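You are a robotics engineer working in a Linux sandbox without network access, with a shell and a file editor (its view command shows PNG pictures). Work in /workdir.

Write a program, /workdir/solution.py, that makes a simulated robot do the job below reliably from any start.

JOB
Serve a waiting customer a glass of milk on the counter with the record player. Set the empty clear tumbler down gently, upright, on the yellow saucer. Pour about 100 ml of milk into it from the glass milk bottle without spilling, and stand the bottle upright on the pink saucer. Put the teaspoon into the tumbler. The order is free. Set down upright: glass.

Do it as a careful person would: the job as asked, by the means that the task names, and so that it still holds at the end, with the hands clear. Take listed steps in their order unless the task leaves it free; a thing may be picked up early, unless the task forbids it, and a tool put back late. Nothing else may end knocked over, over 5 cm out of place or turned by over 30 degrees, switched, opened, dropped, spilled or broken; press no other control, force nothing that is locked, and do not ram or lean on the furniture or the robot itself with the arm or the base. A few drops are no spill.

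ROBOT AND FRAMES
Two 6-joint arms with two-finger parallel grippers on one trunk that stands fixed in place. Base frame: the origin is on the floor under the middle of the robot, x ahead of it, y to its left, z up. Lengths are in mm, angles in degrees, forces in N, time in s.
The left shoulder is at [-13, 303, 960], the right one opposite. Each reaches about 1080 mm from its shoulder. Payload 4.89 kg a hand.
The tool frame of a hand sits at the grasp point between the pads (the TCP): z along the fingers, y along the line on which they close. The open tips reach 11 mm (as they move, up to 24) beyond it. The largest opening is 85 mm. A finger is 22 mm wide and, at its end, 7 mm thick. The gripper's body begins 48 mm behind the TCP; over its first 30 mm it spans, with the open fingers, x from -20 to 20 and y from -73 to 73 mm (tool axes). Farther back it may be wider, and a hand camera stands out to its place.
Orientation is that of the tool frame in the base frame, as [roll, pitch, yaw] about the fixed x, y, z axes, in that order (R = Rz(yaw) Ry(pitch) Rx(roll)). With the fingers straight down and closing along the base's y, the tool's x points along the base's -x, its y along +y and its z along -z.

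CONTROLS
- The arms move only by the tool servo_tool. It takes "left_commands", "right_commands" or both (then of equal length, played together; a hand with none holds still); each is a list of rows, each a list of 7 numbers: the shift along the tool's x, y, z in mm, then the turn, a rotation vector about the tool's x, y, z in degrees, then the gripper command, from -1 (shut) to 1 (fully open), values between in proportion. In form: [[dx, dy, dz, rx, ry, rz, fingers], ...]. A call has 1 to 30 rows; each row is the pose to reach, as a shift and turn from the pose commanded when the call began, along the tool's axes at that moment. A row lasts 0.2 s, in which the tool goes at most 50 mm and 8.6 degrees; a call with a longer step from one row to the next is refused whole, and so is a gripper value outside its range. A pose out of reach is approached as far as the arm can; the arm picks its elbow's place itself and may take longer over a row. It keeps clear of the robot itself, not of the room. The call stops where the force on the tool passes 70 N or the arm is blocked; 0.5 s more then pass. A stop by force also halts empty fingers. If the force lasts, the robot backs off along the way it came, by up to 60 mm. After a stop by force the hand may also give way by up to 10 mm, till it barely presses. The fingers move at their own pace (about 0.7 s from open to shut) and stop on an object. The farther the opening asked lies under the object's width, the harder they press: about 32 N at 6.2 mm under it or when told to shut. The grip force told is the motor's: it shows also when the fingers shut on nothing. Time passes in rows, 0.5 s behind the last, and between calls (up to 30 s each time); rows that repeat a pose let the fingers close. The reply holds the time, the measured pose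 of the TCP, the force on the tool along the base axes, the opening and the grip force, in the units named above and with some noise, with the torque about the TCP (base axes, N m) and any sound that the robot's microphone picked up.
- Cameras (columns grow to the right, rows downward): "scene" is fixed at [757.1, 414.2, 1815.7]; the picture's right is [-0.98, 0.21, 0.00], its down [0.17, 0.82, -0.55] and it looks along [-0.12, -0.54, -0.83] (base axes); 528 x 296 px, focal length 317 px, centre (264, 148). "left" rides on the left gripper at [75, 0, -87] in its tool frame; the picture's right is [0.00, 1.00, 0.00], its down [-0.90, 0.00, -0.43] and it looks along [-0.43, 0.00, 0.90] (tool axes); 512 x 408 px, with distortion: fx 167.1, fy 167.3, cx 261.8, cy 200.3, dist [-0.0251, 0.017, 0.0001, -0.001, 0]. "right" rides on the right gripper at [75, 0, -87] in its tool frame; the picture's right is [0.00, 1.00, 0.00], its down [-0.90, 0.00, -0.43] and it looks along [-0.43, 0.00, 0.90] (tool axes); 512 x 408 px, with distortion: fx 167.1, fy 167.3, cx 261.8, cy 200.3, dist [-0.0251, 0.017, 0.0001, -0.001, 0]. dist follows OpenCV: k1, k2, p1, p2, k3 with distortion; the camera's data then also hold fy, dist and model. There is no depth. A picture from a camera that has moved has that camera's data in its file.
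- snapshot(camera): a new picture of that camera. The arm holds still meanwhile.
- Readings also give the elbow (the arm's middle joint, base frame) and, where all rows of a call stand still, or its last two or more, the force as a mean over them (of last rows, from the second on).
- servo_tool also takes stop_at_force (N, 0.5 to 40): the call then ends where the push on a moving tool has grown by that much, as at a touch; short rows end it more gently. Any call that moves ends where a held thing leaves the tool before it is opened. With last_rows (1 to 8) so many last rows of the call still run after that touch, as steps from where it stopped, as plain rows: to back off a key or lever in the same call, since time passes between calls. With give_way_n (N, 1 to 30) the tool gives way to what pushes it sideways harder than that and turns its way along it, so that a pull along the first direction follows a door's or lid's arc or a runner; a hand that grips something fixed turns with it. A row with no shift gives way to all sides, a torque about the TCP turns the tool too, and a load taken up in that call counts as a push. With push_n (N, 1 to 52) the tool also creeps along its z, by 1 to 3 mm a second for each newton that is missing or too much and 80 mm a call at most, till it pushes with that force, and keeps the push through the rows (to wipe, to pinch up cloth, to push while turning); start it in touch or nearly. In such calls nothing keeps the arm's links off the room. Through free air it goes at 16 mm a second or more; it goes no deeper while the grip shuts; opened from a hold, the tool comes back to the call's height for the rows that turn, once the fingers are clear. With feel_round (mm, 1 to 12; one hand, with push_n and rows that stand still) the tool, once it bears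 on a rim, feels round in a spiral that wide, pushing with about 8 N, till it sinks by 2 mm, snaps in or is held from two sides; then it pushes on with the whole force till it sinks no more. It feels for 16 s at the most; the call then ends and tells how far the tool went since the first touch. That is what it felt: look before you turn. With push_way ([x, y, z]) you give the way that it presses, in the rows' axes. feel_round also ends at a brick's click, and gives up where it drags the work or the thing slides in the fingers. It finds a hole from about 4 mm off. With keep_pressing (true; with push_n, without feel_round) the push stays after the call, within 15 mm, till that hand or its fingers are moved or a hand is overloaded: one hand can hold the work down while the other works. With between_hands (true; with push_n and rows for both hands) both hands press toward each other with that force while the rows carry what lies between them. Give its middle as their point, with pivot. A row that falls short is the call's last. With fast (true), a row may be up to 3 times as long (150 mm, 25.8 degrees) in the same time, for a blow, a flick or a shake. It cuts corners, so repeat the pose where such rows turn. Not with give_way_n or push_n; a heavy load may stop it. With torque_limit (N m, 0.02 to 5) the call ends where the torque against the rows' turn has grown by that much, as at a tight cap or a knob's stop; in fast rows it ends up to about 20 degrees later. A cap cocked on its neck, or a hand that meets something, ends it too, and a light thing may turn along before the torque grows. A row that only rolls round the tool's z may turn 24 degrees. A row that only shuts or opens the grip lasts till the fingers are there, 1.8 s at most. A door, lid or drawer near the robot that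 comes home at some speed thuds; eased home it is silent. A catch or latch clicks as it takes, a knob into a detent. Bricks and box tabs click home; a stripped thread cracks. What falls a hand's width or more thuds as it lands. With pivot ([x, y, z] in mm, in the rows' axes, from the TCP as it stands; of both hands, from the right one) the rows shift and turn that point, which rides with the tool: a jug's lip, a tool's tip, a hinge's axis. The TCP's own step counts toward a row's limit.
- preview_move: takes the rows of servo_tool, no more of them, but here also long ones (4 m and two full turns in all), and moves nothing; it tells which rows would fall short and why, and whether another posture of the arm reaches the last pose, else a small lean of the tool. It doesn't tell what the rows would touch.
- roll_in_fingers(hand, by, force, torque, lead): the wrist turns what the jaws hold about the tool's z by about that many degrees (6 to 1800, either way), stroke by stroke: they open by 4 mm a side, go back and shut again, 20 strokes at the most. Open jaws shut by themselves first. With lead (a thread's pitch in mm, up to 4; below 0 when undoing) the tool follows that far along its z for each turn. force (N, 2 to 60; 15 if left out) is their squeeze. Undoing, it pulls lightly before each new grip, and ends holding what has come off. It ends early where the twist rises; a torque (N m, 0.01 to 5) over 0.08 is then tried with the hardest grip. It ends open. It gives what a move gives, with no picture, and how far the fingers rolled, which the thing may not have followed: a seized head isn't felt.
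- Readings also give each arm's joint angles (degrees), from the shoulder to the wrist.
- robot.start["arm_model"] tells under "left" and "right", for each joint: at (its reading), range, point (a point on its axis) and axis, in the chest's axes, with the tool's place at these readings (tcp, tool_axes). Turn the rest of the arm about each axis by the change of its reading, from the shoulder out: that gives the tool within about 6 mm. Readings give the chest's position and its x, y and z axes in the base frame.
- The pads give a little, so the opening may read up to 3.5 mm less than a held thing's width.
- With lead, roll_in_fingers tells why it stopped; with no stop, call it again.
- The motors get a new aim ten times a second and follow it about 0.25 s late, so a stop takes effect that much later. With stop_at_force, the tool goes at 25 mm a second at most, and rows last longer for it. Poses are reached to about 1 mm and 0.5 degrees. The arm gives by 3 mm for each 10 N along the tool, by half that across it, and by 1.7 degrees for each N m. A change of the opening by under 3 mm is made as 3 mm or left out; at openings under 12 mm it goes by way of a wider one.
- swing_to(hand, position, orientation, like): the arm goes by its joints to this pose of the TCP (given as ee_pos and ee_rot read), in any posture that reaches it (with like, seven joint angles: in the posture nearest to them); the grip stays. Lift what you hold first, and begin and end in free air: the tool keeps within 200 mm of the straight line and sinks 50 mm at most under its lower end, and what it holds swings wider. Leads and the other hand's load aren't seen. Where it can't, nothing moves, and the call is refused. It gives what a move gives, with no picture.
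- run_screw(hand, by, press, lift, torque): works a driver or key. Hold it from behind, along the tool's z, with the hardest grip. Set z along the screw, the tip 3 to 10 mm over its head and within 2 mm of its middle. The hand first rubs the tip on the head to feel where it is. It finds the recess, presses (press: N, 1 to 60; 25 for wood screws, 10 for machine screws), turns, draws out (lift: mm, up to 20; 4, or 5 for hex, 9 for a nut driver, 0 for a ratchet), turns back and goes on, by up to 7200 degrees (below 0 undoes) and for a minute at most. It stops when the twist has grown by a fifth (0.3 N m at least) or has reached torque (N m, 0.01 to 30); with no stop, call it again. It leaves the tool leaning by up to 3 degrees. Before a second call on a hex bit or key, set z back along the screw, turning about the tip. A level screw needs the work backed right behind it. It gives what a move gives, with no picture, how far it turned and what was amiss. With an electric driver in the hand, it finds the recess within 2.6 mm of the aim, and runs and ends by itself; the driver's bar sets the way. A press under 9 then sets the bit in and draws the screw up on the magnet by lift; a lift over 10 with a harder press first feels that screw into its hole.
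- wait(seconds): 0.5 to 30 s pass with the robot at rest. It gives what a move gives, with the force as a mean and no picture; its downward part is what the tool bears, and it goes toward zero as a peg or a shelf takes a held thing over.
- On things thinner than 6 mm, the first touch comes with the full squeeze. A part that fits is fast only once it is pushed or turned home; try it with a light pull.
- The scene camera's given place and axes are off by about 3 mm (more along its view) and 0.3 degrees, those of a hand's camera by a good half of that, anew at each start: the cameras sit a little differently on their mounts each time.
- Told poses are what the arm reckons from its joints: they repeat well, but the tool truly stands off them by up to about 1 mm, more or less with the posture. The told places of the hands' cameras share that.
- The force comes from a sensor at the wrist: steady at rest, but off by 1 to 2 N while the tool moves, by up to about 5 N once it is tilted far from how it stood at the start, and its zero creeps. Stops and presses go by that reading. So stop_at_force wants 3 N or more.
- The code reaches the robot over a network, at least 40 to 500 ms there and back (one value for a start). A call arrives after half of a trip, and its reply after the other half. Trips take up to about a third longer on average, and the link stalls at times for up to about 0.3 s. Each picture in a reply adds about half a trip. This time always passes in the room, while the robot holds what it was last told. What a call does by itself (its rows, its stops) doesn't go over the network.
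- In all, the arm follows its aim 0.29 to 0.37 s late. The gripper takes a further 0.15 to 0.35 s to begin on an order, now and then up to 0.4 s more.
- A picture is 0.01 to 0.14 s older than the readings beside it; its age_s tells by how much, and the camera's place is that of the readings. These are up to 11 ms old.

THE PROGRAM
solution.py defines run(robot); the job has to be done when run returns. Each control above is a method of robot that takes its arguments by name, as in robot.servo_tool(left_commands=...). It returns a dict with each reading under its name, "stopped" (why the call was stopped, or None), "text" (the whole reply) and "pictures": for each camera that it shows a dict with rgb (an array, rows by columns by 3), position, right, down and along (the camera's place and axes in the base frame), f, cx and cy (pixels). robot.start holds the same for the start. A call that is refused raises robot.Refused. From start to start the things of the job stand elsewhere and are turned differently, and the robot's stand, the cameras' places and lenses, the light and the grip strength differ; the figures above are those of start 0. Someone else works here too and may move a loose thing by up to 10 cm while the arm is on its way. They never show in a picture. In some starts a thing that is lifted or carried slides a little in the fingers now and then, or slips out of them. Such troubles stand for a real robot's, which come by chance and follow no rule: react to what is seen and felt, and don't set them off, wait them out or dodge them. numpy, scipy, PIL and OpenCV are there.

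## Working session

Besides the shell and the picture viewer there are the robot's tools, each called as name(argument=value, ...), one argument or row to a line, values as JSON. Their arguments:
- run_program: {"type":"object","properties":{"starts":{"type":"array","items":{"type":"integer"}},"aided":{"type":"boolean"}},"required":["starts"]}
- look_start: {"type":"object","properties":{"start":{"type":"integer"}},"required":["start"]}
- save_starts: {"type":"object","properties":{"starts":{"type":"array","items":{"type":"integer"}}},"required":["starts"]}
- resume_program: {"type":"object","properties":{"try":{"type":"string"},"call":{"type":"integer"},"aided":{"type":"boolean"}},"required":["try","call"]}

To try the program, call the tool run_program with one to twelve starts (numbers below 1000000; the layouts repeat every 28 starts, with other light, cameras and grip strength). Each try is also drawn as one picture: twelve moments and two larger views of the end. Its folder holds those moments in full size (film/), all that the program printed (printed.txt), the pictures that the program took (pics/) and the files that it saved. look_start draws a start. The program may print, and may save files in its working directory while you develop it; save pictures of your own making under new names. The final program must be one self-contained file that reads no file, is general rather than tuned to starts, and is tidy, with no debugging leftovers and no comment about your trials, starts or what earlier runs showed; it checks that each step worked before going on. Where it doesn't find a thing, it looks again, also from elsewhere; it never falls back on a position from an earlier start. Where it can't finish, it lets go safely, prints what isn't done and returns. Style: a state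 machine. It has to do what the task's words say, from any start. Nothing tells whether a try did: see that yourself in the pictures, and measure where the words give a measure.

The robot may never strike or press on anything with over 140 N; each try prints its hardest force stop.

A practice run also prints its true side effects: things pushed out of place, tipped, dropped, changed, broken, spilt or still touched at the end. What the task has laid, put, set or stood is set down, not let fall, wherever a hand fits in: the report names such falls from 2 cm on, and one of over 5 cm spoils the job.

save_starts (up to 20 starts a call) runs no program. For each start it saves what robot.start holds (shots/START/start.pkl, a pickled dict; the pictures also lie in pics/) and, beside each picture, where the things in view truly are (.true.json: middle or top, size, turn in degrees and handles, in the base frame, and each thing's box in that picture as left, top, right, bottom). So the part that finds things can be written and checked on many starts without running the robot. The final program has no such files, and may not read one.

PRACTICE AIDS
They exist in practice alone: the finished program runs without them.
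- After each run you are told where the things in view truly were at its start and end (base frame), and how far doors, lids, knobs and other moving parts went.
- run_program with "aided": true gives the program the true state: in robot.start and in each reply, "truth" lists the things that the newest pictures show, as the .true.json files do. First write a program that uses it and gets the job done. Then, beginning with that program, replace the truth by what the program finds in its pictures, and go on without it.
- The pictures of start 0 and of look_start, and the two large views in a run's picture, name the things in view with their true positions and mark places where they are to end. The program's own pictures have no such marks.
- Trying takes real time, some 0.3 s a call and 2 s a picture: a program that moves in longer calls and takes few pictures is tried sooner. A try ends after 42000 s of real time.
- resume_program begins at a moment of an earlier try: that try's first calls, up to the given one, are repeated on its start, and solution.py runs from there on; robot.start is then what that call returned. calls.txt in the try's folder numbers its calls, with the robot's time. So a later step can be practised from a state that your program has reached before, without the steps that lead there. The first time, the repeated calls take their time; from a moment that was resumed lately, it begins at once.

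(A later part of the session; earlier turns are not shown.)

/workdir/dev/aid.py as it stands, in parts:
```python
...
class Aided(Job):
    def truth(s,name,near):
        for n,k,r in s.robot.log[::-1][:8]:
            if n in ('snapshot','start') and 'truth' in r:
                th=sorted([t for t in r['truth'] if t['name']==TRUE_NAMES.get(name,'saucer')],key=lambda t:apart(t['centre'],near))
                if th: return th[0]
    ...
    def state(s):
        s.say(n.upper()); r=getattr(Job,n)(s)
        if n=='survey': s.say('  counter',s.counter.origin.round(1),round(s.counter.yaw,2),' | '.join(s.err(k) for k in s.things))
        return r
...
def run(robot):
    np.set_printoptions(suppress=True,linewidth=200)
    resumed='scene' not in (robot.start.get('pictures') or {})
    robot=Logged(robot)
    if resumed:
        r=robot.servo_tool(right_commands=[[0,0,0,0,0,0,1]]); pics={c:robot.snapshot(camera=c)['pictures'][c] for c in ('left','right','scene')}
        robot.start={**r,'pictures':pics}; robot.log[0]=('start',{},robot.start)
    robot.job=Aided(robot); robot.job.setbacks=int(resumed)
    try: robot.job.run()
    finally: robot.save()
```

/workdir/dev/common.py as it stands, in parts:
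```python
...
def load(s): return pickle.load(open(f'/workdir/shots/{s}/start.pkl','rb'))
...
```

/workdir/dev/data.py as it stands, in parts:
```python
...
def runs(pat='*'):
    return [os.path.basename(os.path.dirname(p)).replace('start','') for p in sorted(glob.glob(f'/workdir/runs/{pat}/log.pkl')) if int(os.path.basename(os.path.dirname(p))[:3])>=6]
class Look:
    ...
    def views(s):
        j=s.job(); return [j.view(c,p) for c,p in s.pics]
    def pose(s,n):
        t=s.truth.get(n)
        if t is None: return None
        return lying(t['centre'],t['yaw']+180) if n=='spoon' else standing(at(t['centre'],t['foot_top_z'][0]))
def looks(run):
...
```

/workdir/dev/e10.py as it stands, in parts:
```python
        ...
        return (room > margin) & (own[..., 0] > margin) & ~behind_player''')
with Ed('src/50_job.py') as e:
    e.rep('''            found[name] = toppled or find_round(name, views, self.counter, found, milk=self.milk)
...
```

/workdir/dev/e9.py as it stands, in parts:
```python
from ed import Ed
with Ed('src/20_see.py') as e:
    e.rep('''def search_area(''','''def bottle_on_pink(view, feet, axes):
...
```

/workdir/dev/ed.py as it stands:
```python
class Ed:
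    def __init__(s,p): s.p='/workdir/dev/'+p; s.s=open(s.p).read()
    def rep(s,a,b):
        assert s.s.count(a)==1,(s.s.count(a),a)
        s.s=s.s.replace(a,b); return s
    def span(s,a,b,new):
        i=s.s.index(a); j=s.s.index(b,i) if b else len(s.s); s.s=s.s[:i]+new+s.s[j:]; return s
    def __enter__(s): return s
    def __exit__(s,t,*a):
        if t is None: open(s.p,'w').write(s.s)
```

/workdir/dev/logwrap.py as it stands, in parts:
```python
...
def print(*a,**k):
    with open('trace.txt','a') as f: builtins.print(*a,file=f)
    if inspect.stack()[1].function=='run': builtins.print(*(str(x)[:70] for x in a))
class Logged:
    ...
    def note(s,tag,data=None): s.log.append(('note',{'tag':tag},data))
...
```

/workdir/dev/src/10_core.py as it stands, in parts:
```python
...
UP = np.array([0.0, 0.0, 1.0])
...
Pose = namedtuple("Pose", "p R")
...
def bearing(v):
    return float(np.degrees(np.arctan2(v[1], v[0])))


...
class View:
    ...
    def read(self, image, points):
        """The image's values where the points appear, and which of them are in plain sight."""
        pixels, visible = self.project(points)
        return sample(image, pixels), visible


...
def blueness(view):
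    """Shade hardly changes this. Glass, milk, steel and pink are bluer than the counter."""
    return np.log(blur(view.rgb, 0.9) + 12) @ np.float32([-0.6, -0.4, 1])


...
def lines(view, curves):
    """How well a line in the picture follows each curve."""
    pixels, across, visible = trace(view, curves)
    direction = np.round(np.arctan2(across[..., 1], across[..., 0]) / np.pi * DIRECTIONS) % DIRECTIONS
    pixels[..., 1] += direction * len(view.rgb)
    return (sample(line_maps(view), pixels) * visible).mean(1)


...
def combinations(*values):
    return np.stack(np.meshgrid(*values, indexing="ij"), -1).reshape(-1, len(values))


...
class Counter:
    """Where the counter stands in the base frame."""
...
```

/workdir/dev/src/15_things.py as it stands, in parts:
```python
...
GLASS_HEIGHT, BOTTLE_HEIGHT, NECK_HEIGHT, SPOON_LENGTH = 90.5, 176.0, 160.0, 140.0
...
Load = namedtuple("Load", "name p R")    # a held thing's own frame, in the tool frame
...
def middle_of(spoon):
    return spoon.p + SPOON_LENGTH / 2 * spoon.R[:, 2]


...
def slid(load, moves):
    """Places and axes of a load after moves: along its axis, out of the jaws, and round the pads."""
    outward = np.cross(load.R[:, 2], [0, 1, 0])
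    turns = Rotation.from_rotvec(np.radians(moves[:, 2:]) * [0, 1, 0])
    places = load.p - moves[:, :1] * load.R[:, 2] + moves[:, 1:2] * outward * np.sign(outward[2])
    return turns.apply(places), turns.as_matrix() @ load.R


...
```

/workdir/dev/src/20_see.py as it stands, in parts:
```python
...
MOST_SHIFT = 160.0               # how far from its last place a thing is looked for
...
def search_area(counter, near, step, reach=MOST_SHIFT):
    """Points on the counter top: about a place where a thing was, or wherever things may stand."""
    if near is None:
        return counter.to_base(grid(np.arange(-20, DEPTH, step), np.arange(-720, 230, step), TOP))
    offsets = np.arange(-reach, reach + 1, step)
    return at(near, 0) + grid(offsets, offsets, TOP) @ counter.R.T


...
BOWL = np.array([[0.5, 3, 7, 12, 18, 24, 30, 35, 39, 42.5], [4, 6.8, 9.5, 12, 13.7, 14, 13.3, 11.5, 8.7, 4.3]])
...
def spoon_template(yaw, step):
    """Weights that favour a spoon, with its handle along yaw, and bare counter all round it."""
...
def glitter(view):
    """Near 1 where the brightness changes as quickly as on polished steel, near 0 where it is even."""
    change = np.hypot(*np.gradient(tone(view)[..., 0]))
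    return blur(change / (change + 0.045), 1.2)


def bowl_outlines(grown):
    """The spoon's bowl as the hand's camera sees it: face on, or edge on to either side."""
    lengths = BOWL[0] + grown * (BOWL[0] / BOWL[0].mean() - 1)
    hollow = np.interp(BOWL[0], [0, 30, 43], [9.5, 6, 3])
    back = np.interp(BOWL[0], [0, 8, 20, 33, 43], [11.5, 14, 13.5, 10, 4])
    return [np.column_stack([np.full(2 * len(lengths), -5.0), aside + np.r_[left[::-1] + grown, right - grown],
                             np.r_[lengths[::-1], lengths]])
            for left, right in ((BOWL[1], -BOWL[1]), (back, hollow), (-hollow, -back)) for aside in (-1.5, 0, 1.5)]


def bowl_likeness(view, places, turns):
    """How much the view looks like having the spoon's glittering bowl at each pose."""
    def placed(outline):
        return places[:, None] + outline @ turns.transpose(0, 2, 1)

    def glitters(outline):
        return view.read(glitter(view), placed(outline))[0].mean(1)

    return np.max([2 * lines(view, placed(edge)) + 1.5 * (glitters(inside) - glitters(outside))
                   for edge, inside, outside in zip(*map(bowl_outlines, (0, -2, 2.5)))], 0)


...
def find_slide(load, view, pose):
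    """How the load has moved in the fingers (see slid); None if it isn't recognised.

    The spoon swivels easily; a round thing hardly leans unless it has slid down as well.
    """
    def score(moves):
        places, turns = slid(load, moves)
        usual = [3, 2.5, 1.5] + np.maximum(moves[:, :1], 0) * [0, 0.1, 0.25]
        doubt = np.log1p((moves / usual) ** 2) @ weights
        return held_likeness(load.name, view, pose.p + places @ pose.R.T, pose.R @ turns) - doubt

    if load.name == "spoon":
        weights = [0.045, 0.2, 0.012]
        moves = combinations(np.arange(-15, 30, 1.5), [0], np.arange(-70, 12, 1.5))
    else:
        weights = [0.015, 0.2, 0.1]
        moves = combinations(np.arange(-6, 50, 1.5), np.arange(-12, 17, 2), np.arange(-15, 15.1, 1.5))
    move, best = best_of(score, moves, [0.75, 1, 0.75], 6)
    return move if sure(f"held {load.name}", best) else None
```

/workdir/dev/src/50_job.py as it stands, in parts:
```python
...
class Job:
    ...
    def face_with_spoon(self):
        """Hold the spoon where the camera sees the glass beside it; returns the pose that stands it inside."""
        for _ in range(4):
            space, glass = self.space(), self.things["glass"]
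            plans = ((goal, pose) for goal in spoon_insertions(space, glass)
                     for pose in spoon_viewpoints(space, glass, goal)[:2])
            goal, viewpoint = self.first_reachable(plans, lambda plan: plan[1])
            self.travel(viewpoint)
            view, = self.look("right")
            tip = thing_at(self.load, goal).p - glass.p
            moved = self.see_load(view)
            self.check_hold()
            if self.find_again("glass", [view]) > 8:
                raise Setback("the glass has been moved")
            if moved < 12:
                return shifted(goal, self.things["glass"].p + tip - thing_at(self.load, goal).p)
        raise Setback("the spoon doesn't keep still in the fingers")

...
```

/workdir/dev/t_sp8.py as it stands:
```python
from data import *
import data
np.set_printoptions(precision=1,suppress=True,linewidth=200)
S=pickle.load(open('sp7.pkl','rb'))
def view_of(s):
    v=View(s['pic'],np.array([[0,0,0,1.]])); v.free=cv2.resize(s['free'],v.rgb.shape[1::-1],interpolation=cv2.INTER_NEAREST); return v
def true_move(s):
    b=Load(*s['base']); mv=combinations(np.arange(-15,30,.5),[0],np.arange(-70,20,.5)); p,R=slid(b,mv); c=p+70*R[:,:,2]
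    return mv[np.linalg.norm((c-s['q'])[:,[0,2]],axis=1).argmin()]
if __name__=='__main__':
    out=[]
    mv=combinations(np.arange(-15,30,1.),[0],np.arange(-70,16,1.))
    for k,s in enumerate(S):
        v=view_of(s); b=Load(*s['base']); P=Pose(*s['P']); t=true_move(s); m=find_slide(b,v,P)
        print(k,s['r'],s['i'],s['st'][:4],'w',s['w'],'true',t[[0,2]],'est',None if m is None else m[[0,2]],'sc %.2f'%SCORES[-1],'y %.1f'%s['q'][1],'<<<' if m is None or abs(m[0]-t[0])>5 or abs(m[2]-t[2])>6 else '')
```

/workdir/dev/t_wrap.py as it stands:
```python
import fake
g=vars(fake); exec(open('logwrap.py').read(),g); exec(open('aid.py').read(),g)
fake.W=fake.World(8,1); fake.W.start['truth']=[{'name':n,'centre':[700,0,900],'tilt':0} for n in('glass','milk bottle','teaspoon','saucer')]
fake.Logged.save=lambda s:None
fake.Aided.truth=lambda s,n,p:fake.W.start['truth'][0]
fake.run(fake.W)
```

View /workdir/dev/a.png

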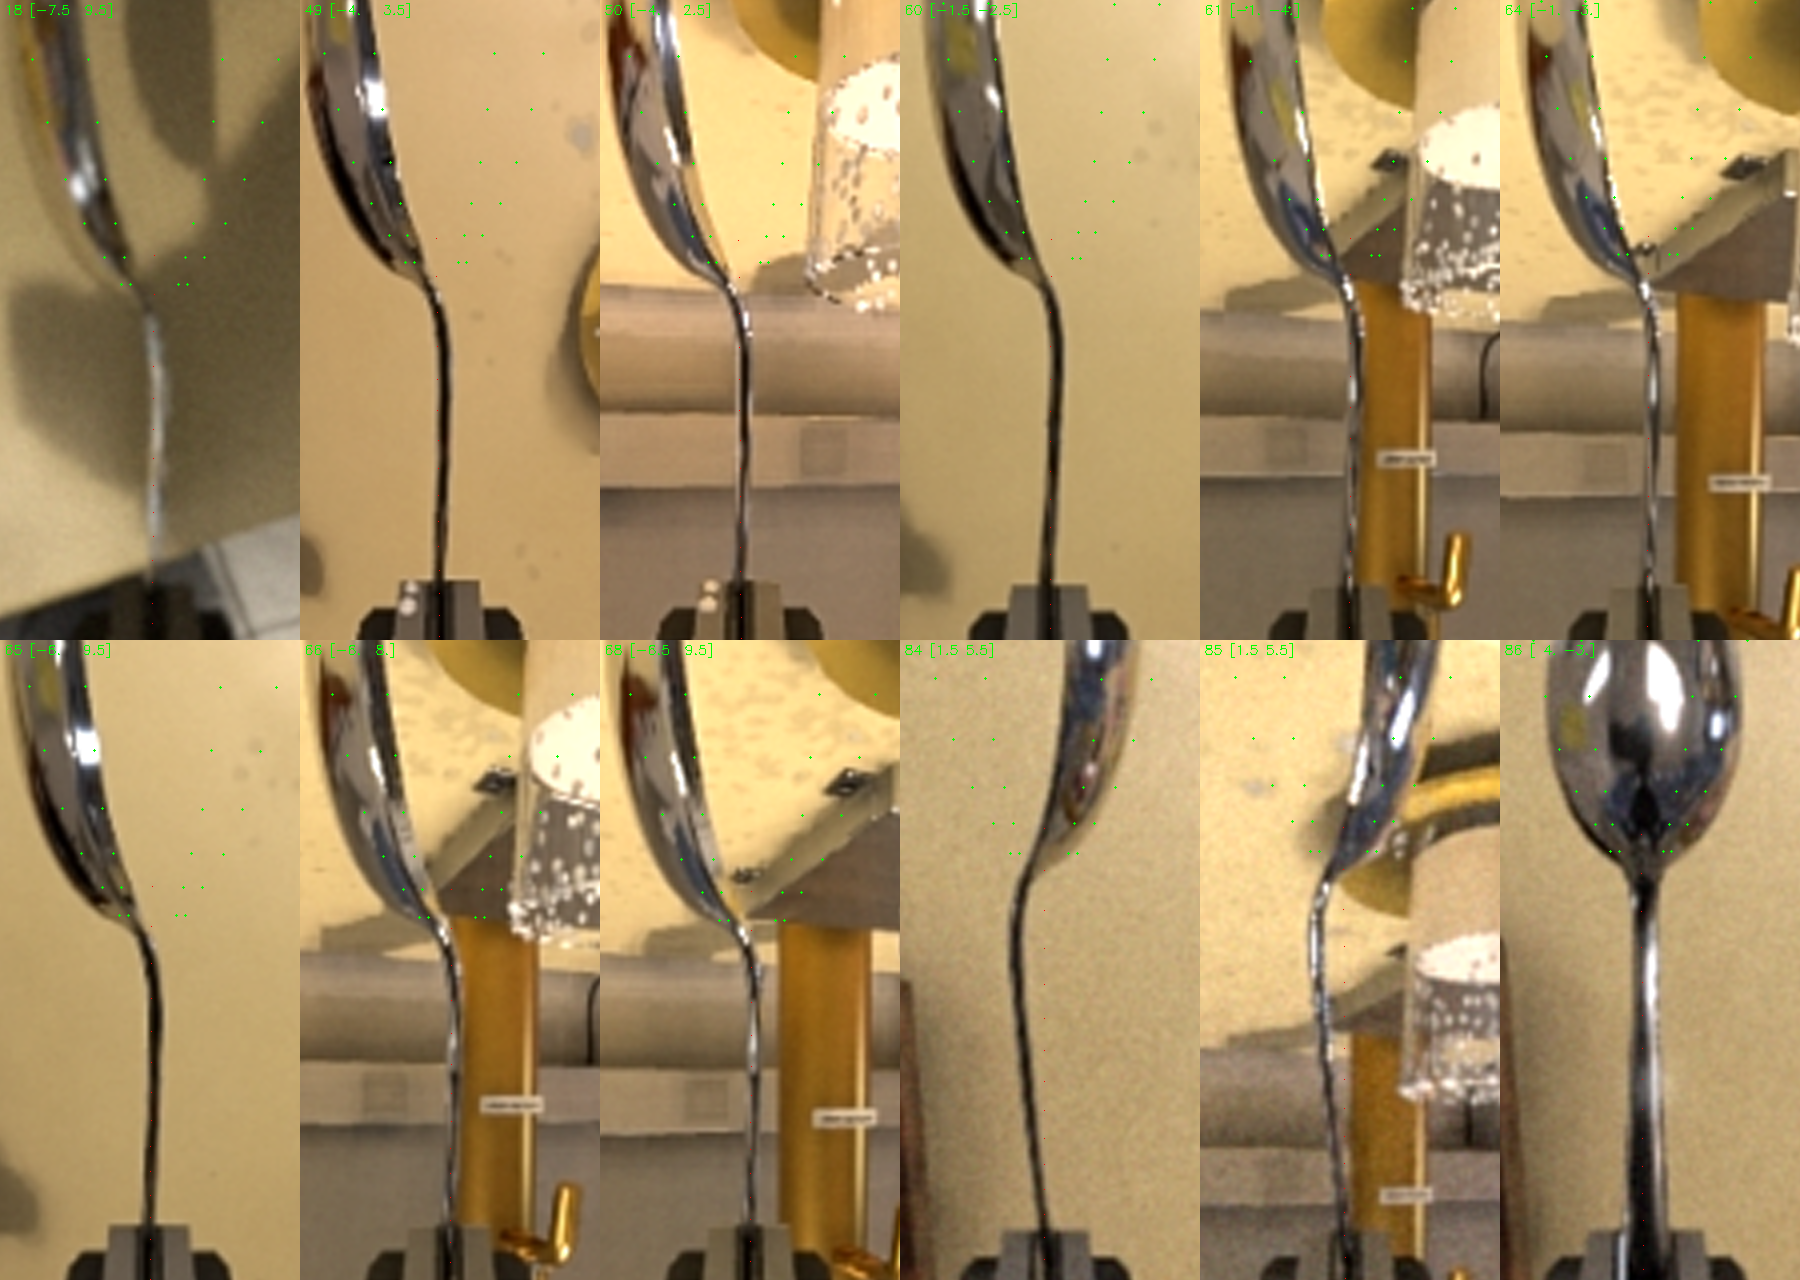

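```bash
cd /workdir/dev; cat > t_sp10.py <<'E'
from t_sp8 import *
mv=combinations(np.arange(-15,30,1.),[0],np.arange(-70,16,1.))
def outl(grown,kind,aside,x):
    lengths = BOWL[0] + grown * (BOWL[0] / BOWL[0].mean() - 1)
    hollow = np.interp(BOWL[0], [0, 30, 43], [9.5, 6, 3]); back = np.interp(BOWL[0], [0, 8, 20, 33, 43], [11.5, 14, 13.5, 10, 4])
    left,right=((BOWL[1], -BOWL[1]), (back, hollow), (-hollow, -back))[kind]
    return np.column_stack([np.full(20,x), aside*(1,1,-1)[kind] + np.r_[left[::-1] + grown, right - grown],np.r_[lengths[::-1], lengths]])
keys=[(0,a,-5.) for a in(-1.5,0,1.5)]+[(k,a,x) for k in(1,2) for a in(-4.5,-3,-1.5,0,1.5,3) for x in(-5.,0.)]
D=[]
for s in S:
    v=view_of(s); b=Load(*s['base']); P=Pose(*s['P']); p,R=slid(b,mv); pl=P.p+p@P.R.T; tr=P.R@R; sc={}
    placed=lambda o:pl[:,None]+o@tr.transpose(0,2,1); gl=lambda o:v.read(glitter(v),placed(o))[0].mean(1)
    for k in keys: sc[k]=(2*lines(v,placed(outl(0,*k)))+1.5*(gl(outl(-2,*k))-gl(outl(2.5,*k)))).astype(np.float32)
    t=true_move(s); D.append((s['w'],t,sc,np.linalg.norm(p-slid(b,t[None])[0],axis=1).astype(np.float32)))
pickle.dump((mv,D),open('/tmp/sp10.pkl','wb'))
E
cat > t_sp11.py <<'E'
import pickle,numpy as np,itertools
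np.set_printoptions(precision=2,suppress=True,linewidth=220)
mv,D=pickle.load(open('/tmp/sp10.pkl','rb'))
for x,asd,(ws,us),(wa,ua) in itertools.product((-5.,0.),((-1.5,0,1.5),(-4.5,-3,-1.5,0,1.5)),((.045,3),(.2,8),(.4,10)),((.012,1.5),(.05,8))):
    d=ws*np.log1p((mv[:,0]/us)**2)+wa*np.log1p((mv[:,2]/ua)**2); E=[];B=[]
    for w,t,sc,err in D:
        s=np.max([v for k,v in sc.items() if k[0]==0 or (k[2]==x and k[1] in asd)],0)-d; E.append(err[s.argmax()]); B.append(s.max())
    E=np.array(E); B=np.array(B); e=np.array([d[0]<6 for d in D]); f=~e; f[[8,11]]=0
    print(x,len(asd),ws,us,wa,ua,'face %.1f %.1f min %.2f'%(E[f].mean(),E[f].max(),B[f].min()),'edge',E[e].round().astype(int),'min %.2f'%B[e].min())
E
export OMP_NUM_THREADS=1 OPENBLAS_NUM_THREADS=1; time python t_sp10.py; python t_sp11.py
```

```text
-5.0 3 0.045 3 0.012 1.5 face 2.5 9.4 min 0.54 edge [ 20  42   9  13  66  18  18  22  10  49  33  31  20 115  12] min 0.31
-5.0 3 0.045 3 0.05 8 face 2.6 9.4 min 0.55 edge [20 13  9 13 35 18 18 22 10 49 29 31 20 26 12] min 0.31
-5.0 3 0.2 8 0.012 1.5 face 2.5 9.4 min 0.53 edge [ 20  13   9  13  21  18  18  22  10  26  33  19  20 115 111] min 0.29
-5.0 3 0.2 8 0.05 8 face 2.5 9.4 min 0.55 edge [20 13  9 13 19 18 18 22 10 26 33 31 20 26 12] min 0.28
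-5.0 3 0.4 10 0.012 1.5 face 2.4 9.4 min 0.53 edge [ 20  13   9  13  19  18  18  22  10  26  33  31  20 115 111] min 0.29
-5.0 3 0.4 10 0.05 8 face 2.6 9.4 min 0.53 edge [20 13  9 13 19 18 16 22 10 26 29 31 22 26  3] min 0.27
-5.0 5 0.045 3 0.012 1.5 face 2.5 9.4 min 0.54 edge [ 20  42   9  13  66  18  18  22  10  49  33  31  20 114 109] min 0.45
-5.0 5 0.045 3 0.05 8 face 2.6 9.4 min 0.55 edge [20 13  9 13 35 18 18 22 10 49 29 31 20 17  1] min 0.43
-5.0 5 0.2 8 0.012 1.5 face 2.5 9.4 min 0.53 edge [ 20  13   9  13  21  18  18  22  10  26  33  19  20 114 109] min 0.45
-5.0 5 0.2 8 0.05 8 face 2.5 9.4 min 0.55 edge [20 13  9 13 19 18 18 22 10 26 33 31 20 17  1] min 0.43
-5.0 5 0.4 10 0.012 1.5 face 2.4 9.4 min 0.53 edge [ 20  13   9  13  19  18  18  22  10  26  33  31  20 114 109] min 0.45
-5.0 5 0.4 10 0.05 8 face 2.6 9.4 min 0.53 edge [20 13  9 13 19 18 16 22 10 26 29 31 22 17  1] min 0.43
0.0 3 0.045 3 0.012 1.5 face 2.5 9.4 min 0.54 edge [ 17   9   3   7  33  18  12  22   6  43  29  25  30 111  12] min 0.31
0.0 3 0.045 3 0.05 8 face 2.6 9.4 min 0.55 edge [17  9  3  7 27 18 12 22  6 24 25 25 26 21 12] min 0.31
0.0 3 0.2 8 0.012 1.5 face 2.5 9.4 min 0.53 edge [ 16   9   3   7  17  18  12  22   6  24  29  25  30 111 107] min 0.30
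0.0 3 0.2 8 0.05 8 face 2.5 9.4 min 0.55 edge [16  9  3  7 13 18 12 22  6 24 29 25 30 21 12] min 0.28
0.0 3 0.4 10 0.012 1.5 face 2.4 9.4 min 0.53 edge [ 17   9   3   7  15  18  12  22   6  16  29  25  30 111 107] min 0.30
0.0 3 0.4 10 0.05 8 face 2.6 9.4 min 0.53 edge [17  9  3  7 13 18 12 22  6 16 25 25 26 21 11] min 0.27
0.0 5 0.045 3 0.012 1.5 face 2.5 9.4 min 0.54 edge [ 17   9   3   7  33  18  12  22   6  43  29  25  30 110 105] min 0.44
0.0 5 0.045 3 0.05 8 face 2.6 9.4 min 0.55 edge [17  9  3  7 27 18 12 22  6 24 25 25 26  2  5] min 0.42
0.0 5 0.2 8 0.012 1.5 face 2.5 9.4 min 0.53 edge [ 16   9   3   7  17  18  12  22   6  24  29  25  30 110 105] min 0.44
0.0 5 0.2 8 0.05 8 face 2.5 9.4 min 0.55 edge [16  9  3  7 13 18 12 22  6 24 29 25 30  2  3] min 0.42
0.0 5 0.4 10 0.012 1.5 face 2.4 9.4 min 0.53 edge [ 17   9   3   7  15  18  12  22   6  16  29  25  30 110 105] min 0.44
0.0 5 0.4 10 0.05 8 face 2.6 9.4 min 0.53 edge [17  9  3  7 13 18 12 22  6 16 25 25 26  3  3] min 0.42
real	0m46.973s
user	0m45.916s
sys	0m0.554s
```

```bash
cd /workdir/dev; python - <<'E'
from ed import Ed
with Ed('src/20_see.py') as e:
    e.span('    return [np.column_stack([np.full(2 * len(lengths), -5.0)','def bowl_likeness','''    return [np.column_stack([np.full(2 * len(lengths), depth), aside + np.r_[left[::-1] + grown, right - grown],
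                             np.r_[lengths[::-1], lengths]])
            for depth, left, right in ((-5, BOWL[1], -BOWL[1]), (0, back, hollow), (0, -hollow, -back))
            for aside in np.linspace(-4.5, 4.5, 7)]


''')
    e.rep('''        usual = [3, 2.5, 1.5] + np.maximum(moves[:, :1], 0) * [0, 0.1, 0.25]
        doubt = np.log1p((moves / usual) ** 2) @ weights
''','''        doubt = np.log1p((moves / (usual + np.maximum(moves[:, :1], 0) * loosening)) ** 2) @ weights
''')
    e.rep('''        weights = [0.045, 0.2, 0.012]
        moves = combinations(np.arange(-15, 30, 1.5), [0], np.arange(-70, 12, 1.5))
''','''        usual, loosening, weights = [9, 2.5, 8], [0, 0, 0], [0.3, 0.2, 0.05]
        moves = combinations(np.arange(-15, 30, 1.5), [0], np.arange(-70, 16, 1.5))
''')
    e.rep('''        weights = [0.015, 0.2, 0.1]
''','''        usual, loosening, weights = [3, 2.5, 1.5], [0, 0.1, 0.25], [0.015, 0.2, 0.1]
''')
with Ed('src/50_job.py') as e:
    e.rep("            if moved < 12:\n","            if moved < 20:\n")
E
export OMP_NUM_THREADS=1 OPENBLAS_NUM_THREADS=1; (time python t_sp8.py | awk '$6<6 || /<<</') & python fake.py "[1]" "range(0,8)" | cut -c1-250; wait
```

```text
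0 1 OK  t220 p53 cpu4 ml 100 (np.float64(-13.5), "['carry_over', 'travel', 'move']") | glass / body / pour: the bottle has slid in the fingers / body / pour 23/1 hid 0.00 / spoon | moved glass [-99.8  -1.2] slide bottle [18.7  0.  -1.8] in ['face_gla
1 1 OK  t176 p45 cpu2 ml 101 18.3 | glass / body / pour 16/1 hid 0.04 / spoon | moved glass [-46.2  59.8]
2 1 OK  t317 p78 cpu5 ml 100 (np.float64(-0.9), "['carry_over', 'travel', 'move']") | glass / body / take_bottle: there is no room to grasp the bottle / neck / place_bottle: something is in the way under the bottle / recover: something is in the way 
3 1 OK  t274 p93 cpu3 ml 100 19.2 | glass / body / pour 19/1 hid 0.04 / pour 19/1 hid 0.00 / pour 19/1 hid 0.04 / spoon | moved pink saucer [23.2 84.2]
4 1 OK  t164 p41 cpu2 ml 100 20.3 | glass / body / pour 13/1 hid 0.04 / spoon |
5 1 OK  t171 p42 cpu3 ml 100 8.0 | glass / body / pour 10/-1 hid 0.00 / spoon | slide bottle [30.9  0.  -0.5] in ['tip', 'tilt_to', 'move']
6 1 OK  t165 p43 cpu2 ml 100 (np.float64(-12.6), "['grip', 'line_up', 'set_opening']") | glass / body / pour 24/1 hid 0.00 / spoon | moved bottle [-68.6  71. ]
7 1 OK  t171 p44 cpu2 ml 100 16.9 | glass / body / pour 14/1 hid 0.04 / spoon | moved spoon [ 30.4 -76.3]
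8 008_20 158 plac w 9.0 true [-1.5  4. ] est None sc 0.28 y -0.0 <<<
11 008_3 166 plac w 8.8 true [-1.5  5. ] est None sc 0.32 y 0.7 <<<
18 010_5 144 take w 3.0 true [-7.5  9.5] est [-1.7  1.1] sc 0.69 y -2.6 <<<
49 014_18 140 take w 2.9 true [-4.   3.5] est [ 1.3 -0.8] sc 0.76 y -2.8 <<<
50 014_18 143 face w 2.9 true [-4.   2.5] est [-1.7  0.4] sc 0.60 y -2.5 
51 014_18 146 face w 2.9 true [-4.   3.5] est [-2.  -2.2] sc 0.67 y -2.3 
60 015_31 144 take w 2.4 true [-1.5 -2.5] est [ 0.9 -9.6] sc 0.64 y -3.0 <<<
61 015_31 147 face w 2.4 true [-1. -4.] est [ 0.4 -2.5] sc 0.55 y -2.7 
62 015_31 150 face w 2.4 true [-1. -4.] est [-2.1 -1.1] sc 0.51 y -2.3 
63 015_31 153 face w 2.4 true [-1.5 -3.5] est [1.7 2.2] sc 0.53 y -3.3 
64 015_31 156 face w 2.4 true [-1. -3.] est [ 1.7 -5.9] sc 0.59 y -2.9 
65 015_31 196 take w 2.9 true [-6.   9.5] est [ 4.1 -0.4] sc 0.71 y -2.8 <<<
66 015_31 199 face w 2.9 true [-6.  8.] est [1.5 5.4] sc 0.51 y -2.8 <<<
67 015_31 202 face w 2.9 true [-6.5  9. ] est [0.3 6.6] sc 0.53 y -3.0 <<<
68 015_31 205 face w 2.9 true [-6.5  9.5] est [ 0.8 -5.9] sc 0.67 y -2.2 <<<
84 015_42 228 take w 3.6 true [1.5 5.5] est [2.6 6.4] sc 0.57 y 0.1 
85 015_42 231 face w 3.6 true [1.5 5.5] est [0.8 7.4] sc 0.43 y -0.0 
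real	1m18.102s
user	1m16.877s
sys	0m0.617s
```

```bash
cd /workdir/dev; python t_wrap.py | tail -3; rm -f trace.txt log.pkl*; cat src/*.py logwrap.py aid.py > ../solution.py; sed -i 's/robot.job.setbacks=int(resumed)/robot.job.setbacks=int(resumed); robot.job.milk=100.*resumed/' ../solution.py; tail -5 ../solution.py; cat logwrap.py
```

```text
Served, with 100 ml of milk.
        r=robot.servo_tool(right_commands=[[0,0,0,0,0,0,1]]); pics={c:robot.snapshot(camera=c)['pictures'][c] for c in ('left','right','scene')}
        robot.start={**r,'pictures':pics}; robot.log[0]=('start',{},robot.start)
    robot.job=Aided(robot); robot.job.setbacks=int(resumed); robot.job.milk=100.*resumed
    try: robot.job.run()
    finally: robot.save()


# ======== development wrapper
import pickle,inspect,builtins
def print(*a,**k):
    with open('trace.txt','a') as f: builtins.print(*a,file=f)
    if inspect.stack()[1].function=='run': builtins.print(*(str(x)[:70] for x in a))
class Logged:
    def __init__(s,robot):
        s._r=robot; s.start=robot.start; s.Refused=robot.Refused; s.log=[('start',{},robot.start)]; s.job=None; s.calls=0; s.last={}; s.rel=None
    def __getattr__(s,n):
        f=getattr(s._r,n)
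        def g(**kw):
            r=f(**kw); s.calls+=1; s.log.append((n,kw,r)); s.watch(r); return r
        return g
    def watch(s,r):
        if 'right_ee_pos' not in r: return
        st=[f.function for f in inspect.stack()[2:8] if f.function not in('g','play','move','run','<genexpr>','<listcomp>')]
        snd=[l for l in r['text'].split('\n') if 'sound' in l or 'hear' in l]
        if snd: print('  SOUND',len(s.log)-1,snd,st)
        if r.get('stopped') and 'stop_at_force' not in s.log[-1][1]: print('  STOP',len(s.log)-1,r['stopped'],st)
        if 'truth' not in r: return
        held=s.job.load.name if s.job and s.job.load else None
        if not held: s.rel=None
        for t in r['truth']:
            nm={'glass':'glass','milk bottle':'bottle','teaspoon':'spoon','saucer':'saucer'}.get(t['name'])
            if not nm: continue
            c=np.array(t['centre'],float)
            if nm=='saucer': nm+=str(min([k[6:] for k in s.last if k[:6]=='saucer' and np.linalg.norm(s.last[k]-c)<110] or [len([k for k in s.last if k[:6]=='saucer'])],key=lambda k:np.linalg.norm(s.last.get('saucer%s'%k,c)-c)))
            if nm==held:
                R=Rotation.from_euler('xyz',r['right_ee_rot'],degrees=True).as_matrix(); q=R.T@(c-r['right_ee_pos'])
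                th=thing_at(s.job.load,Pose(np.array(r['right_ee_pos']),R)); dt=t['tilt']-np.degrees(np.arccos(np.clip(th.R[2,2],-1,1))) if nm!='spoon' else 0
                if s.rel is None or np.linalg.norm(q-s.rel[0])>2.5 or abs(dt-s.rel[1])>2.5: print('  INHAND',len(s.log)-1,r['clock'],nm,q.round(1),round(dt,1),r['right_grip_width'],st); s.rel=(q,dt)
            elif nm in s.last and np.linalg.norm(s.last[nm]-c)>3: print('  MOVED',len(s.log)-1,r['clock'],nm,s.last[nm],c,t['tilt'],r['right_ee_pos'],st)
            s.last[nm]=c
    def note(s,tag,data=None): s.log.append(('note',{'tag':tag},data))
    def save(s):
        b=pickle.dumps(s.log); N=30_000_000
        for i in range(0,len(b),N): open('log.pkl'+('.%d'%(i//N) if i else ''),'wb').write(b[i:i+N])
```

resume_program(
  try="015_start39",
  call=175,
  aided=true,
)

```text
start 39: the program ran to its end; ended at 1394 s after 401 calls; force stops 0; side effects: none; picture: runs/016_start39/film.png
truly, at the start (base frame, mm): glass middle [998.0, -178.0, 945.0], turned 23.0 degrees; saucer middle [648.0, 14.0, 907.0], turned -100.0 degrees; milk bottle middle [847.0, -20.0, 987.0], turned -34.0 degrees; saucer middle [643.0, 216.0, 907.0], turned 141.0 degrees; teaspoon middle [655.0, -139.0, 907.0], turned 110.0 degrees; wine tap middle [885.0, 120.0, 1242.0], turned to 0.0 degrees (shut 0.0, open 55.0)
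truly, at the end (base frame, mm): glass middle [649.0, 15.0, 950.0], turned 46.0 degrees; saucer middle [648.0, 14.0, 907.0], turned -100.0 degrees; milk bottle middle [642.0, 215.0, 995.0], turned -64.0 degrees; saucer middle [643.0, 216.0, 907.0], turned 141.0 degrees; teaspoon middle [672.0, -93.0, 908.0], turned -82.0 degrees; record player power switch middle [723.0, -315.0, 975.0], turned to -0.0 degrees (shut 0.0, open 50.0); wine tap middle [885.0, 120.0, 1242.0], turned to 0.0 degrees (shut 0.0, open 55.0)
truly, parts that move: wine tap turns from 0 (shut) to 55 (open) degrees: 0 at the start, 0 to 0 on the way, 0 at the end; record player power switch turns from 0 (shut) to 50 (open) degrees: -0 at the start, -0 to -0 on the way, -0 at the end; record platter turns from 0 (shut) to 360 (open) degrees: -0 at the start, -0 to -0 on the way, -0 at the end; record speed dial turns from 0 (shut) to 90 (open) degrees: 0 at the start, 0 to 0 on the way, 0 at the end; ribbon print button slides from 0 (shut) to 3 (open) mm: -0 at the start, -0 to -0 on the way, -0 at the end; tone arm turns from 0 (shut) to 41 (open) degrees: 0 at the start, 0 to 0 on the way, 0 at the end; wrapping fifth column first drawer slides from 0 (shut) to 408 (open) mm: 0 at the start, 0 to 0 on the way, 0 at the end; tag pad button slides from 0 (shut) to 3 (open) mm: -0 at the start, -0 to -0 on the way, -0 at the end
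shift_spoon: the spoon doesn't stay in one place
shift_spoon: the spoon doesn't stay in one place
shift_spoon: the spoon doesn't stay in one place
shift_spoon: the spoon doesn't stay in one place
shift_spoon: the spoon doesn't stay in one place
shift_spoon: the spoon doesn't stay in one place
shift_spoon: the spoon doesn't stay in one place
shift_spoon: the spoon doesn't stay in one place
shift_spoon: the spoon doesn't stay in one place
shift_spoon: the spoon doesn't stay in one place
shift_spoon: the spoon doesn't stay in one place
Not done: the teaspoon isn't in the tumbler
```

```bash
cd /workdir/runs/016_start39; head -70 trace.txt | cut -c1-330; ls pics | head -30
```

```text
[4 4 394s] FIND_ROOM
[5 5 394s] SURVEY
    score yellow saucer 1.14  
    score pink saucer 1.24  
    score bottle 1.3  
    score fallen glass 0.84  REJECTED
    score glass 2.03  
    score spoon 0.91  
[21 16 410s]   counter [558.9 122.7   0. ] -0.19 yellow saucer [646.  14. 900.] err [-2.5 -0.1] | pink saucer [641. 218. 900.] err [-2.3  1.6] | bottle [640. 216. 907.] err [-2.   1.2] | glass [648.  15. 905.] err [-1.4 -0.5] | spoon [670. -92. 906.] err [-1.8  1.3]
[21 16 410s] SHIFT_SPOON
    score spoon 1.05  
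[27 21 438s]   again off 108.4 spoon [ 567. -110.  906.] err [-104.9  -17.4]
    score spoon 1.16  
[33 26 451s]   again off 107.5 spoon [672. -88. 906.] err [0.2 5.3]
    score spoon 1.04  
[39 31 463s]   again off 105.8 spoon [ 567. -100.  906.] err [-104.9   -7.4]
    score spoon 1.16  
[45 36 476s]   again off 103.6 spoon [670. -90. 906.] err [-1.8  3.3]
shift_spoon: the spoon doesn't stay in one place
[45 36 476s] RECOVER
[50 41 488s] SURVEY
    score yellow saucer 1.09 0.62 
    score pink saucer 1.2 0.62 
    score bottle 1.35  
    score fallen glass 0.92  REJECTED
    score glass 2.04  
    score spoon 0.87  
[66 52 500s]   counter [558.9 122.7   0. ] -0.19 yellow saucer [646.  14. 900.] err [-2.2  0.2] | pink saucer [642. 214. 900.] err [-1.1 -2.1] | bottle [639. 213. 907.] err [-2.9 -1.9] | glass [648.  15. 905.] err [-1.4  0.1] | spoon [670. -94. 906.] err [-1.9 -0.7]
[66 52 500s] SHIFT_SPOON
    score spoon 1.06  
[72 57 528s]   again off 107.2 spoon [ 567. -104.  906.] err [-104.9  -11.4]
    score spoon 1.19  
[78 62 541s]   again off 109.7 spoon [672. -90. 906.] err [0.2 3.3]
    score spoon 1.02  
[84 67 553s]   again off 105.6 spoon [ 567. -100.  906.] err [-104.9   -7.4]
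    score spoon 1.17  
[90 72 566s]   again off 105.6 spoon [672. -90. 906.] err [0.2 3.3]
shift_spoon: the spoon doesn't stay in one place
[90 72 566s] RECOVER
[95 77 578s] SURVEY
    score yellow saucer 1.15 0.62 
    score pink saucer 1.37 0.62 
    score bottle 1.61  
    score fallen glass 0.94  REJECTED
    score glass 2.02  
    score spoon 0.86  
[111 88 590s]   counter [558.9 122.7   0. ] -0.19 yellow saucer [646.  14. 900.] err [-2.2 -0.4] | pink saucer [642. 215. 900.] err [-1.3 -1.1] | bottle [639. 212. 907.] err [-3.5 -2.6] | glass [647.  14. 905.] err [-2.1 -0.8] | spoon [670. -92. 906.] err [-1.8  1.3]
[111 88 590s] SHIFT_SPOON
    score spoon 1.02  
[117 93 618s]   again off 109.2 spoon [ 565. -102.  906.] err [-106.9   -9.4]
    score spoon 1.15  
[123 98 631s]   again off 111.4 spoon [672. -90. 906.] err [0.2 3.3]
    score spoon 1.02  
[129 103 644s]   again off 105.6 spoon [ 567. -100.  906.] err [-104.9   -7.4]
    score spoon 1.16  
[135 108 656s]   again off 105.6 spoon [672. -90. 906.] err [0.2 3.3]
shift_spoon: the spoon doesn't stay in one place
[135 108 656s] RECOVER
[140 113 669s] SURVEY
    score yellow saucer 1.13 0.62 
    score pink saucer 1.21 0.62 
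    score bottle 1.32  
    score fallen glass 0.93  REJECTED
    score glass 2.05  
    score spoon 0.9  
[156 124 681s]   counter [558.9 122.7   0. ] -0.19 yellow saucer [645.  13. 900.] err [-2.9 -0.6] | pink saucer [641. 216. 900.] err [-2.3 -0.1] | bottle [640. 215. 907.] err [-2.   0.2] | glass [647.  15. 905.] err [-1.9 -0.2] | spoon [670. -92. 906.] err [-1.8  1.3]
[156 124 681s] SHIFT_SPOON
    score spoon 1.01  
[162 129 710s]   again off 224.9 spoon [565. -34. 906.] err [-106.7   58.6]
    score spoon 1.29  
212_left.json
212_left.png
213_right.json
213_right.png
214_scene.json
214_scene.png
218_right.json
218_right.png
220_right.json
220_right.png
222_right.json
222_right.png
224_right.json
224_right.png
225_left.json
225_left.png
226_scene.json
226_scene.png
232_right.json
232_right.png
237_right.json
237_right.png
243_right.json
243_right.png
248_right.json
248_right.png
257_right.json
257_right.png
259_right.json
259_right.png
```

```bash
cd /workdir/dev; python - <<'E'
import cv2,numpy as np
ims=[cv2.resize(cv2.imread(f'../runs/016_start39/pics/{n}_right.png'),None,fx=1.5,fy=1.5) for n in (232,237,224,220)]
cv2.imwrite('a.png',np.vstack([np.hstack(ims[:2]),np.hstack(ims[2:])]))
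E
grep -c . ../runs/016_start39/trace.txt; grep -E "MOVED" ../runs/016_start39/trace.txt | head; sed -n 205,216p ../runs/016_start39/calls.txt;  sed -n 155,178p ../runs/016_start39/calls.txt
```

```text
211
205 463.1 s servo_tool
206 463.5 s snapshot
207 465.1 s servo_tool
208 469.6 s servo_tool
209 473.9 s servo_tool
210 475.7 s servo_tool
211 476.1 s snapshot
212 478.3 s servo_tool
213 480.5 s servo_tool
214 482.1 s servo_tool
215 486.5 s servo_tool
216 488.1 s servo_tool
155 342.1 s servo_tool
156 345.1 s servo_tool
157 348.7 s servo_tool
158 349.0 s snapshot
159 353.1 s servo_tool
160 355.0 s servo_tool
161 357.2 s servo_tool
162 358.8 s servo_tool
163 360.9 s servo_tool
164 363.7 s servo_tool
165 364.0 s snapshot
166 366.5 s servo_tool
167 366.9 s snapshot
168 369.2 s servo_tool
169 369.5 s snapshot
170 371.8 s servo_tool
171 372.2 s snapshot
172 372.7 s snapshot
173 373.2 s snapshot
174 391.4 s servo_tool
175 392.8 s servo_tool
176 394.0 s servo_tool
177 394.3 s snapshot
178 394.7 s snapshot
```

View /workdir/dev/a.png

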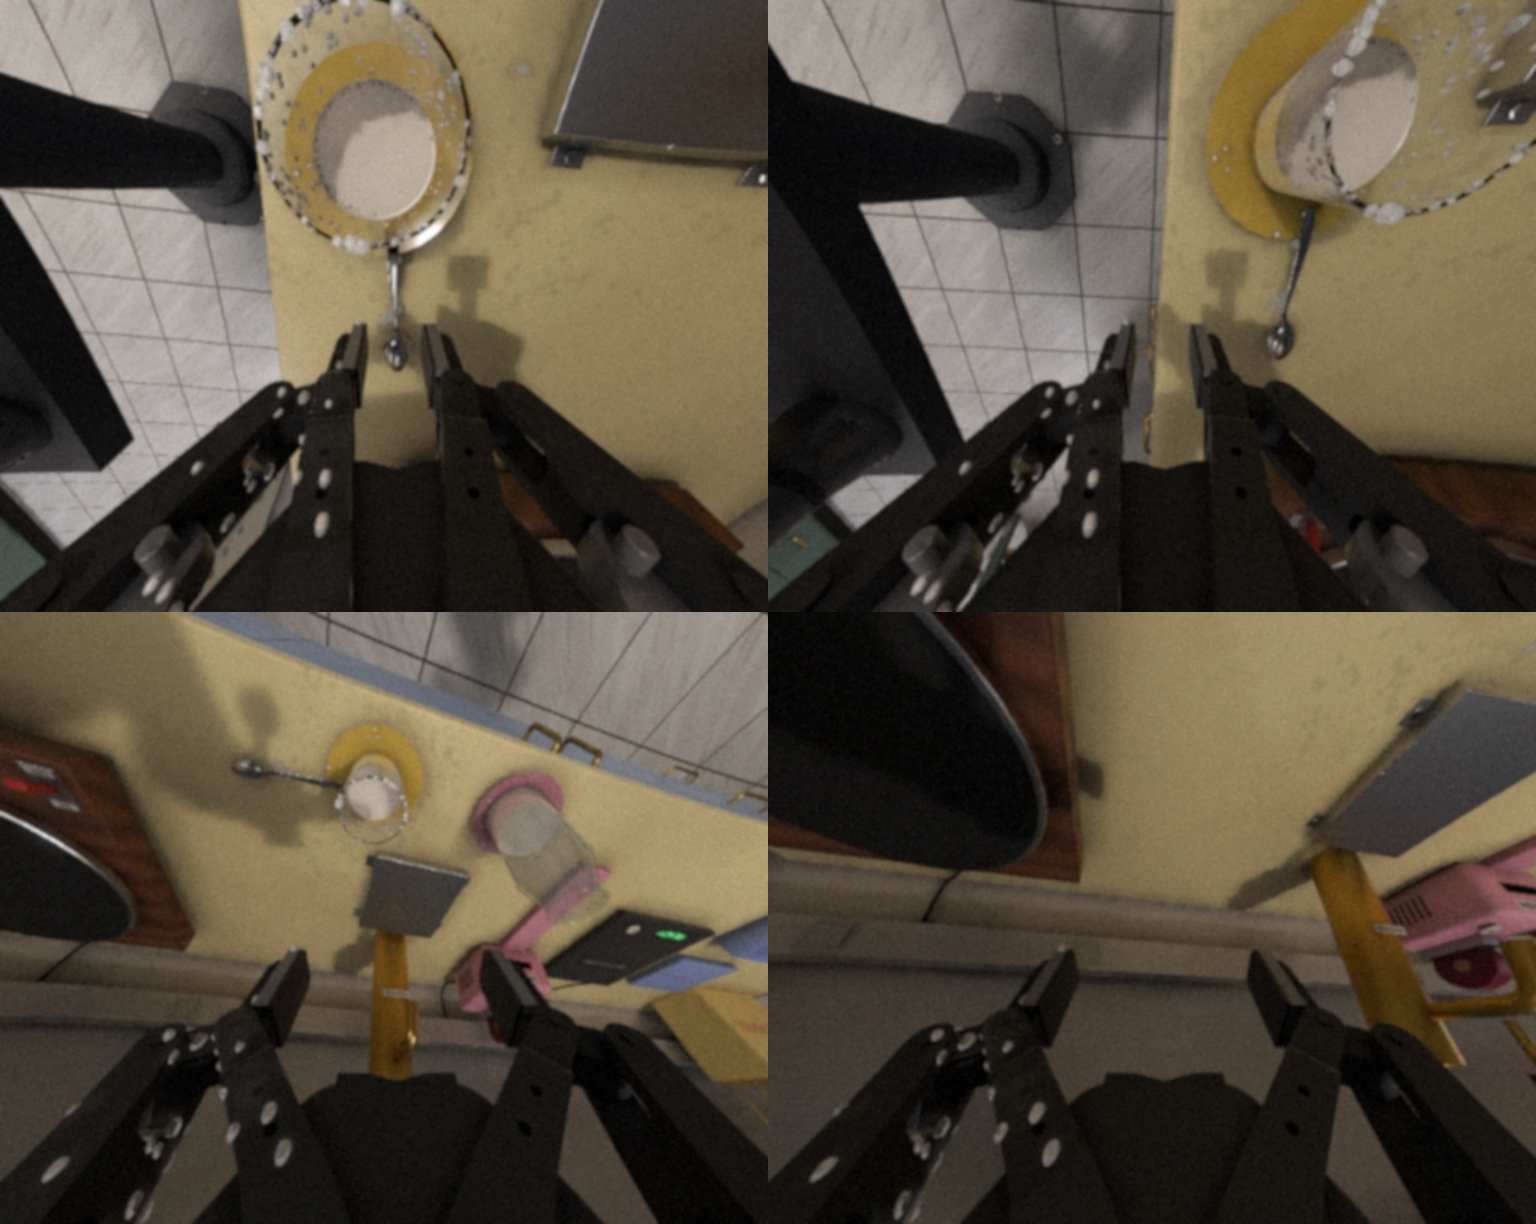

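```bash
cd /workdir/dev; cat > t_fs.py <<'E'
from data import *
import data
def steel_of(views,counter,near,mode):
    step = 2.0
    points = search_area(counter, near, step, MOST_SHIFT + SPOON_LENGTH / 4) + 6 * UP
    bare = counter.bare(points, 3)
    total, count = np.zeros((2,) + bare.shape, np.float32)
    for view in views:
        blue, visible = view.read(blueness(view), points); ok=visible&bare
        if ok.sum() > 500:
            levels = np.clip((blue - np.median(blue[ok])) * 200 + 100, 0, 255).astype(np.uint8)
            ground=cv2.medianBlur(np.where(ok,levels,100).astype(np.uint8), 31)
            if mode: ground=np.maximum(ground,cv2.morphologyEx(np.where(ok,levels,255).astype(np.uint8),cv2.MORPH_OPEN,cv2.getStructuringElement(cv2.MORPH_ELLIPSE,(mode,mode))))
            weight = ok / ((points - view.eye) ** 2).sum(-1)
            total, count = total + weight * np.clip((levels.astype(np.float32)-ground) / 30, -0.3, 1), count + weight
    return points,(total / (count + 1e-9)).astype(np.float32)
TM={y:spoon_template(y,2.) for y in np.arange(0,360,3.)}
def ev(views,c,near,T,mode):
    pts,st=steel_of(views,c,near,mode); d=np.linalg.norm(pts[...,:2]-middle_of(T)[:2],axis=-1); ty=bearing(T.R[:,2]); tb=(-9,); fl=fb=-9
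    for y,t in TM.items():
        f=cv2.filter2D(st,-1,t,borderType=cv2.BORDER_CONSTANT); dy=abs((y+c.yaw-ty+180)%360-180)
        if dy<20: g=np.where(d<20,f,-9); tb=max(tb,(g.max(),d.flat[g.argmax()],dy))
        else: fl=max(fl,f[d<110].max())
        fb=max(fb,f[d>=90].max())
    return (*tb,fl,fb)
for r in runs()[int(sys.argv[1])::2]:
    ls=looks(r); jobs=[]; cur=[]
    for l in ls:
        if l.state[0]=='survey':
            cur.append(l)
            if len(l.pics)==2: jobs.append(('sv',cur)); cur=[]
        elif l.state[0]=='line_up' and any('spoon' in s for s in l.state): jobs.append(('lu',[l]))
    for kind,g in jobs[:7]:
        l=g[-1]; T=l.pose('spoon')
        if T is None or l.truth['spoon']['centre'][2]>915: continue
        c=Counter(*l.note['counter']); views=[v for x in g for v in x.views()]
        near=None if kind=='sv' else middle_of(Pose(*l.note['things']['spoon']))
        print(r,l.i,kind,*['%.2f'%x for m in (0,31) for x in ev(views,c,near,T,m)],flush=True)
E
export OMP_NUM_THREADS=1 OPENBLAS_NUM_THREADS=1; python t_fs.py 0 > /tmp/fs0.txt & python t_fs.py 1 > /tmp/fs1.txt; wait; cat > t_fs2.py <<'E'
import numpy as np
np.set_printoptions(precision=2,suppress=True,linewidth=200)
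L=[l.split() for f in (0,1) for l in open(f'/tmp/fs{f}.txt')]
for k in('sv','lu'):
    R=[l for l in L if l[2]==k]; A=np.array([l[3:] for l in R],float); print(k,len(A))
    for m in range(A.shape[1]//5):
        a=A[:,5*m:5*m+5]; print('  true',np.percentile(a[:,0],[0,5,50]),'err',np.percentile(a[:,1],[50,95,100]),'flip margin',np.percentile(a[:,0]-a[:,3],[0,5,50]),'false',np.percentile(a[:,4],[50,95,100]),'margin',np.percentile(a[:,0]-a[:,4],[0,5,50]))
    for i in np.argsort(a[:,0]-a[:,3:].max(1))[:6]: print('   ',*R[i])
E
python t_fs2.py
```

```text
sv 0Traceback (most recent call last):
  File "/workdir/dev/t_fs.py", line 36, in <module>
    c=Counter(*l.note['counter']); views=[v for x in g for v in x.views()]
               ~~~~~~^^^^^^^^^^^
KeyError: 'counter'
Traceback (most recent call last):
  File "/workdir/dev/t_fs.py", line 36, in <module>
    c=Counter(*l.note['counter']); views=[v for x in g for v in x.views()]
               ~~~~~~^^^^^^^^^^^
KeyError: 'counter'
Traceback (most recent call last):
  File "/workdir/dev/t_fs2.py", line 6, in <module>
    for m in range(A.shape[1]//5):
                   ~~~~~~~^^^
IndexError: tuple index out of range
```

```bash
cd /workdir/dev; sed -i "s/c=Counter(\*l.note\['counter'\]); /c=Counter(*(l.note.get('counter') or (l.counter.origin[0]-2,l.counter.origin[1],l.counter.yaw))); /" t_fs.py; export OMP_NUM_THREADS=1 OPENBLAS_NUM_THREADS=1; python t_fs.py 0 > /tmp/fs0.txt & python t_fs.py 1 > /tmp/fs1.txt; wait; python t_fs2.py
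```

```text
sv 85
  true [0.71 0.76 0.96] err [2.72 6.98 9.03] flip margin [0.12 0.21 0.31] false [0.58 0.63 0.71] margin [0.12 0.18 0.39]
  true [0.71 0.76 0.96] err [ 2.85  6.98 11.02] flip margin [0.12 0.2  0.31] false [0.57 0.63 0.66] margin [0.12 0.2  0.4 ]
    015_42 209 sv 0.71 6.88 6.14 0.59 0.59 0.71 6.88 6.14 0.59 0.59
    015_39 104 sv 0.83 0.66 2.30 0.66 0.66 0.83 0.66 2.30 0.66 0.66
    015_42 253 sv 0.71 6.72 5.14 0.55 0.55 0.71 6.72 5.14 0.54 0.54
    008_14 16 sv 0.76 7.00 0.00 0.59 0.64 0.76 7.00 0.00 0.59 0.59
    015_42 16 sv 0.77 5.75 0.14 0.56 0.56 0.76 5.75 0.14 0.56 0.56
    012_15 16 sv 0.75 1.53 4.81 0.54 0.54 0.75 1.53 4.81 0.54 0.54
lu 64
  true [0.89 0.98 1.23] err [2.25 5.94 6.38] flip margin [0.   0.13 0.32] false [0.94 1.04 1.08] margin [-0.15  0.02  0.34]
  true [0.88 0.98 1.25] err [2.27 6.28 8.2 ] flip margin [0.14 0.27 0.46] false [0.7  1.   1.04] margin [0.25 0.33 0.53]
    016_39 39 lu 0.89 4.37 2.19 0.89 1.04 0.88 4.37 2.19 0.74 0.63
    010_22 158 lu 0.97 6.38 2.86 0.88 0.97 0.97 6.38 2.86 0.78 0.54
    016_39 72 lu 0.95 6.34 2.19 0.88 1.06 0.95 6.34 2.19 0.73 0.62
    014_22 200 lu 1.19 3.45 2.88 0.97 0.98 1.19 3.45 2.88 0.80 0.94
    016_39 27 lu 0.97 6.34 2.19 0.84 1.05 0.96 6.34 2.19 0.71 0.63
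    010_18 121 lu 1.12 3.32 0.88 0.71 0.83 1.12 3.32 0.88 0.69 0.82
```

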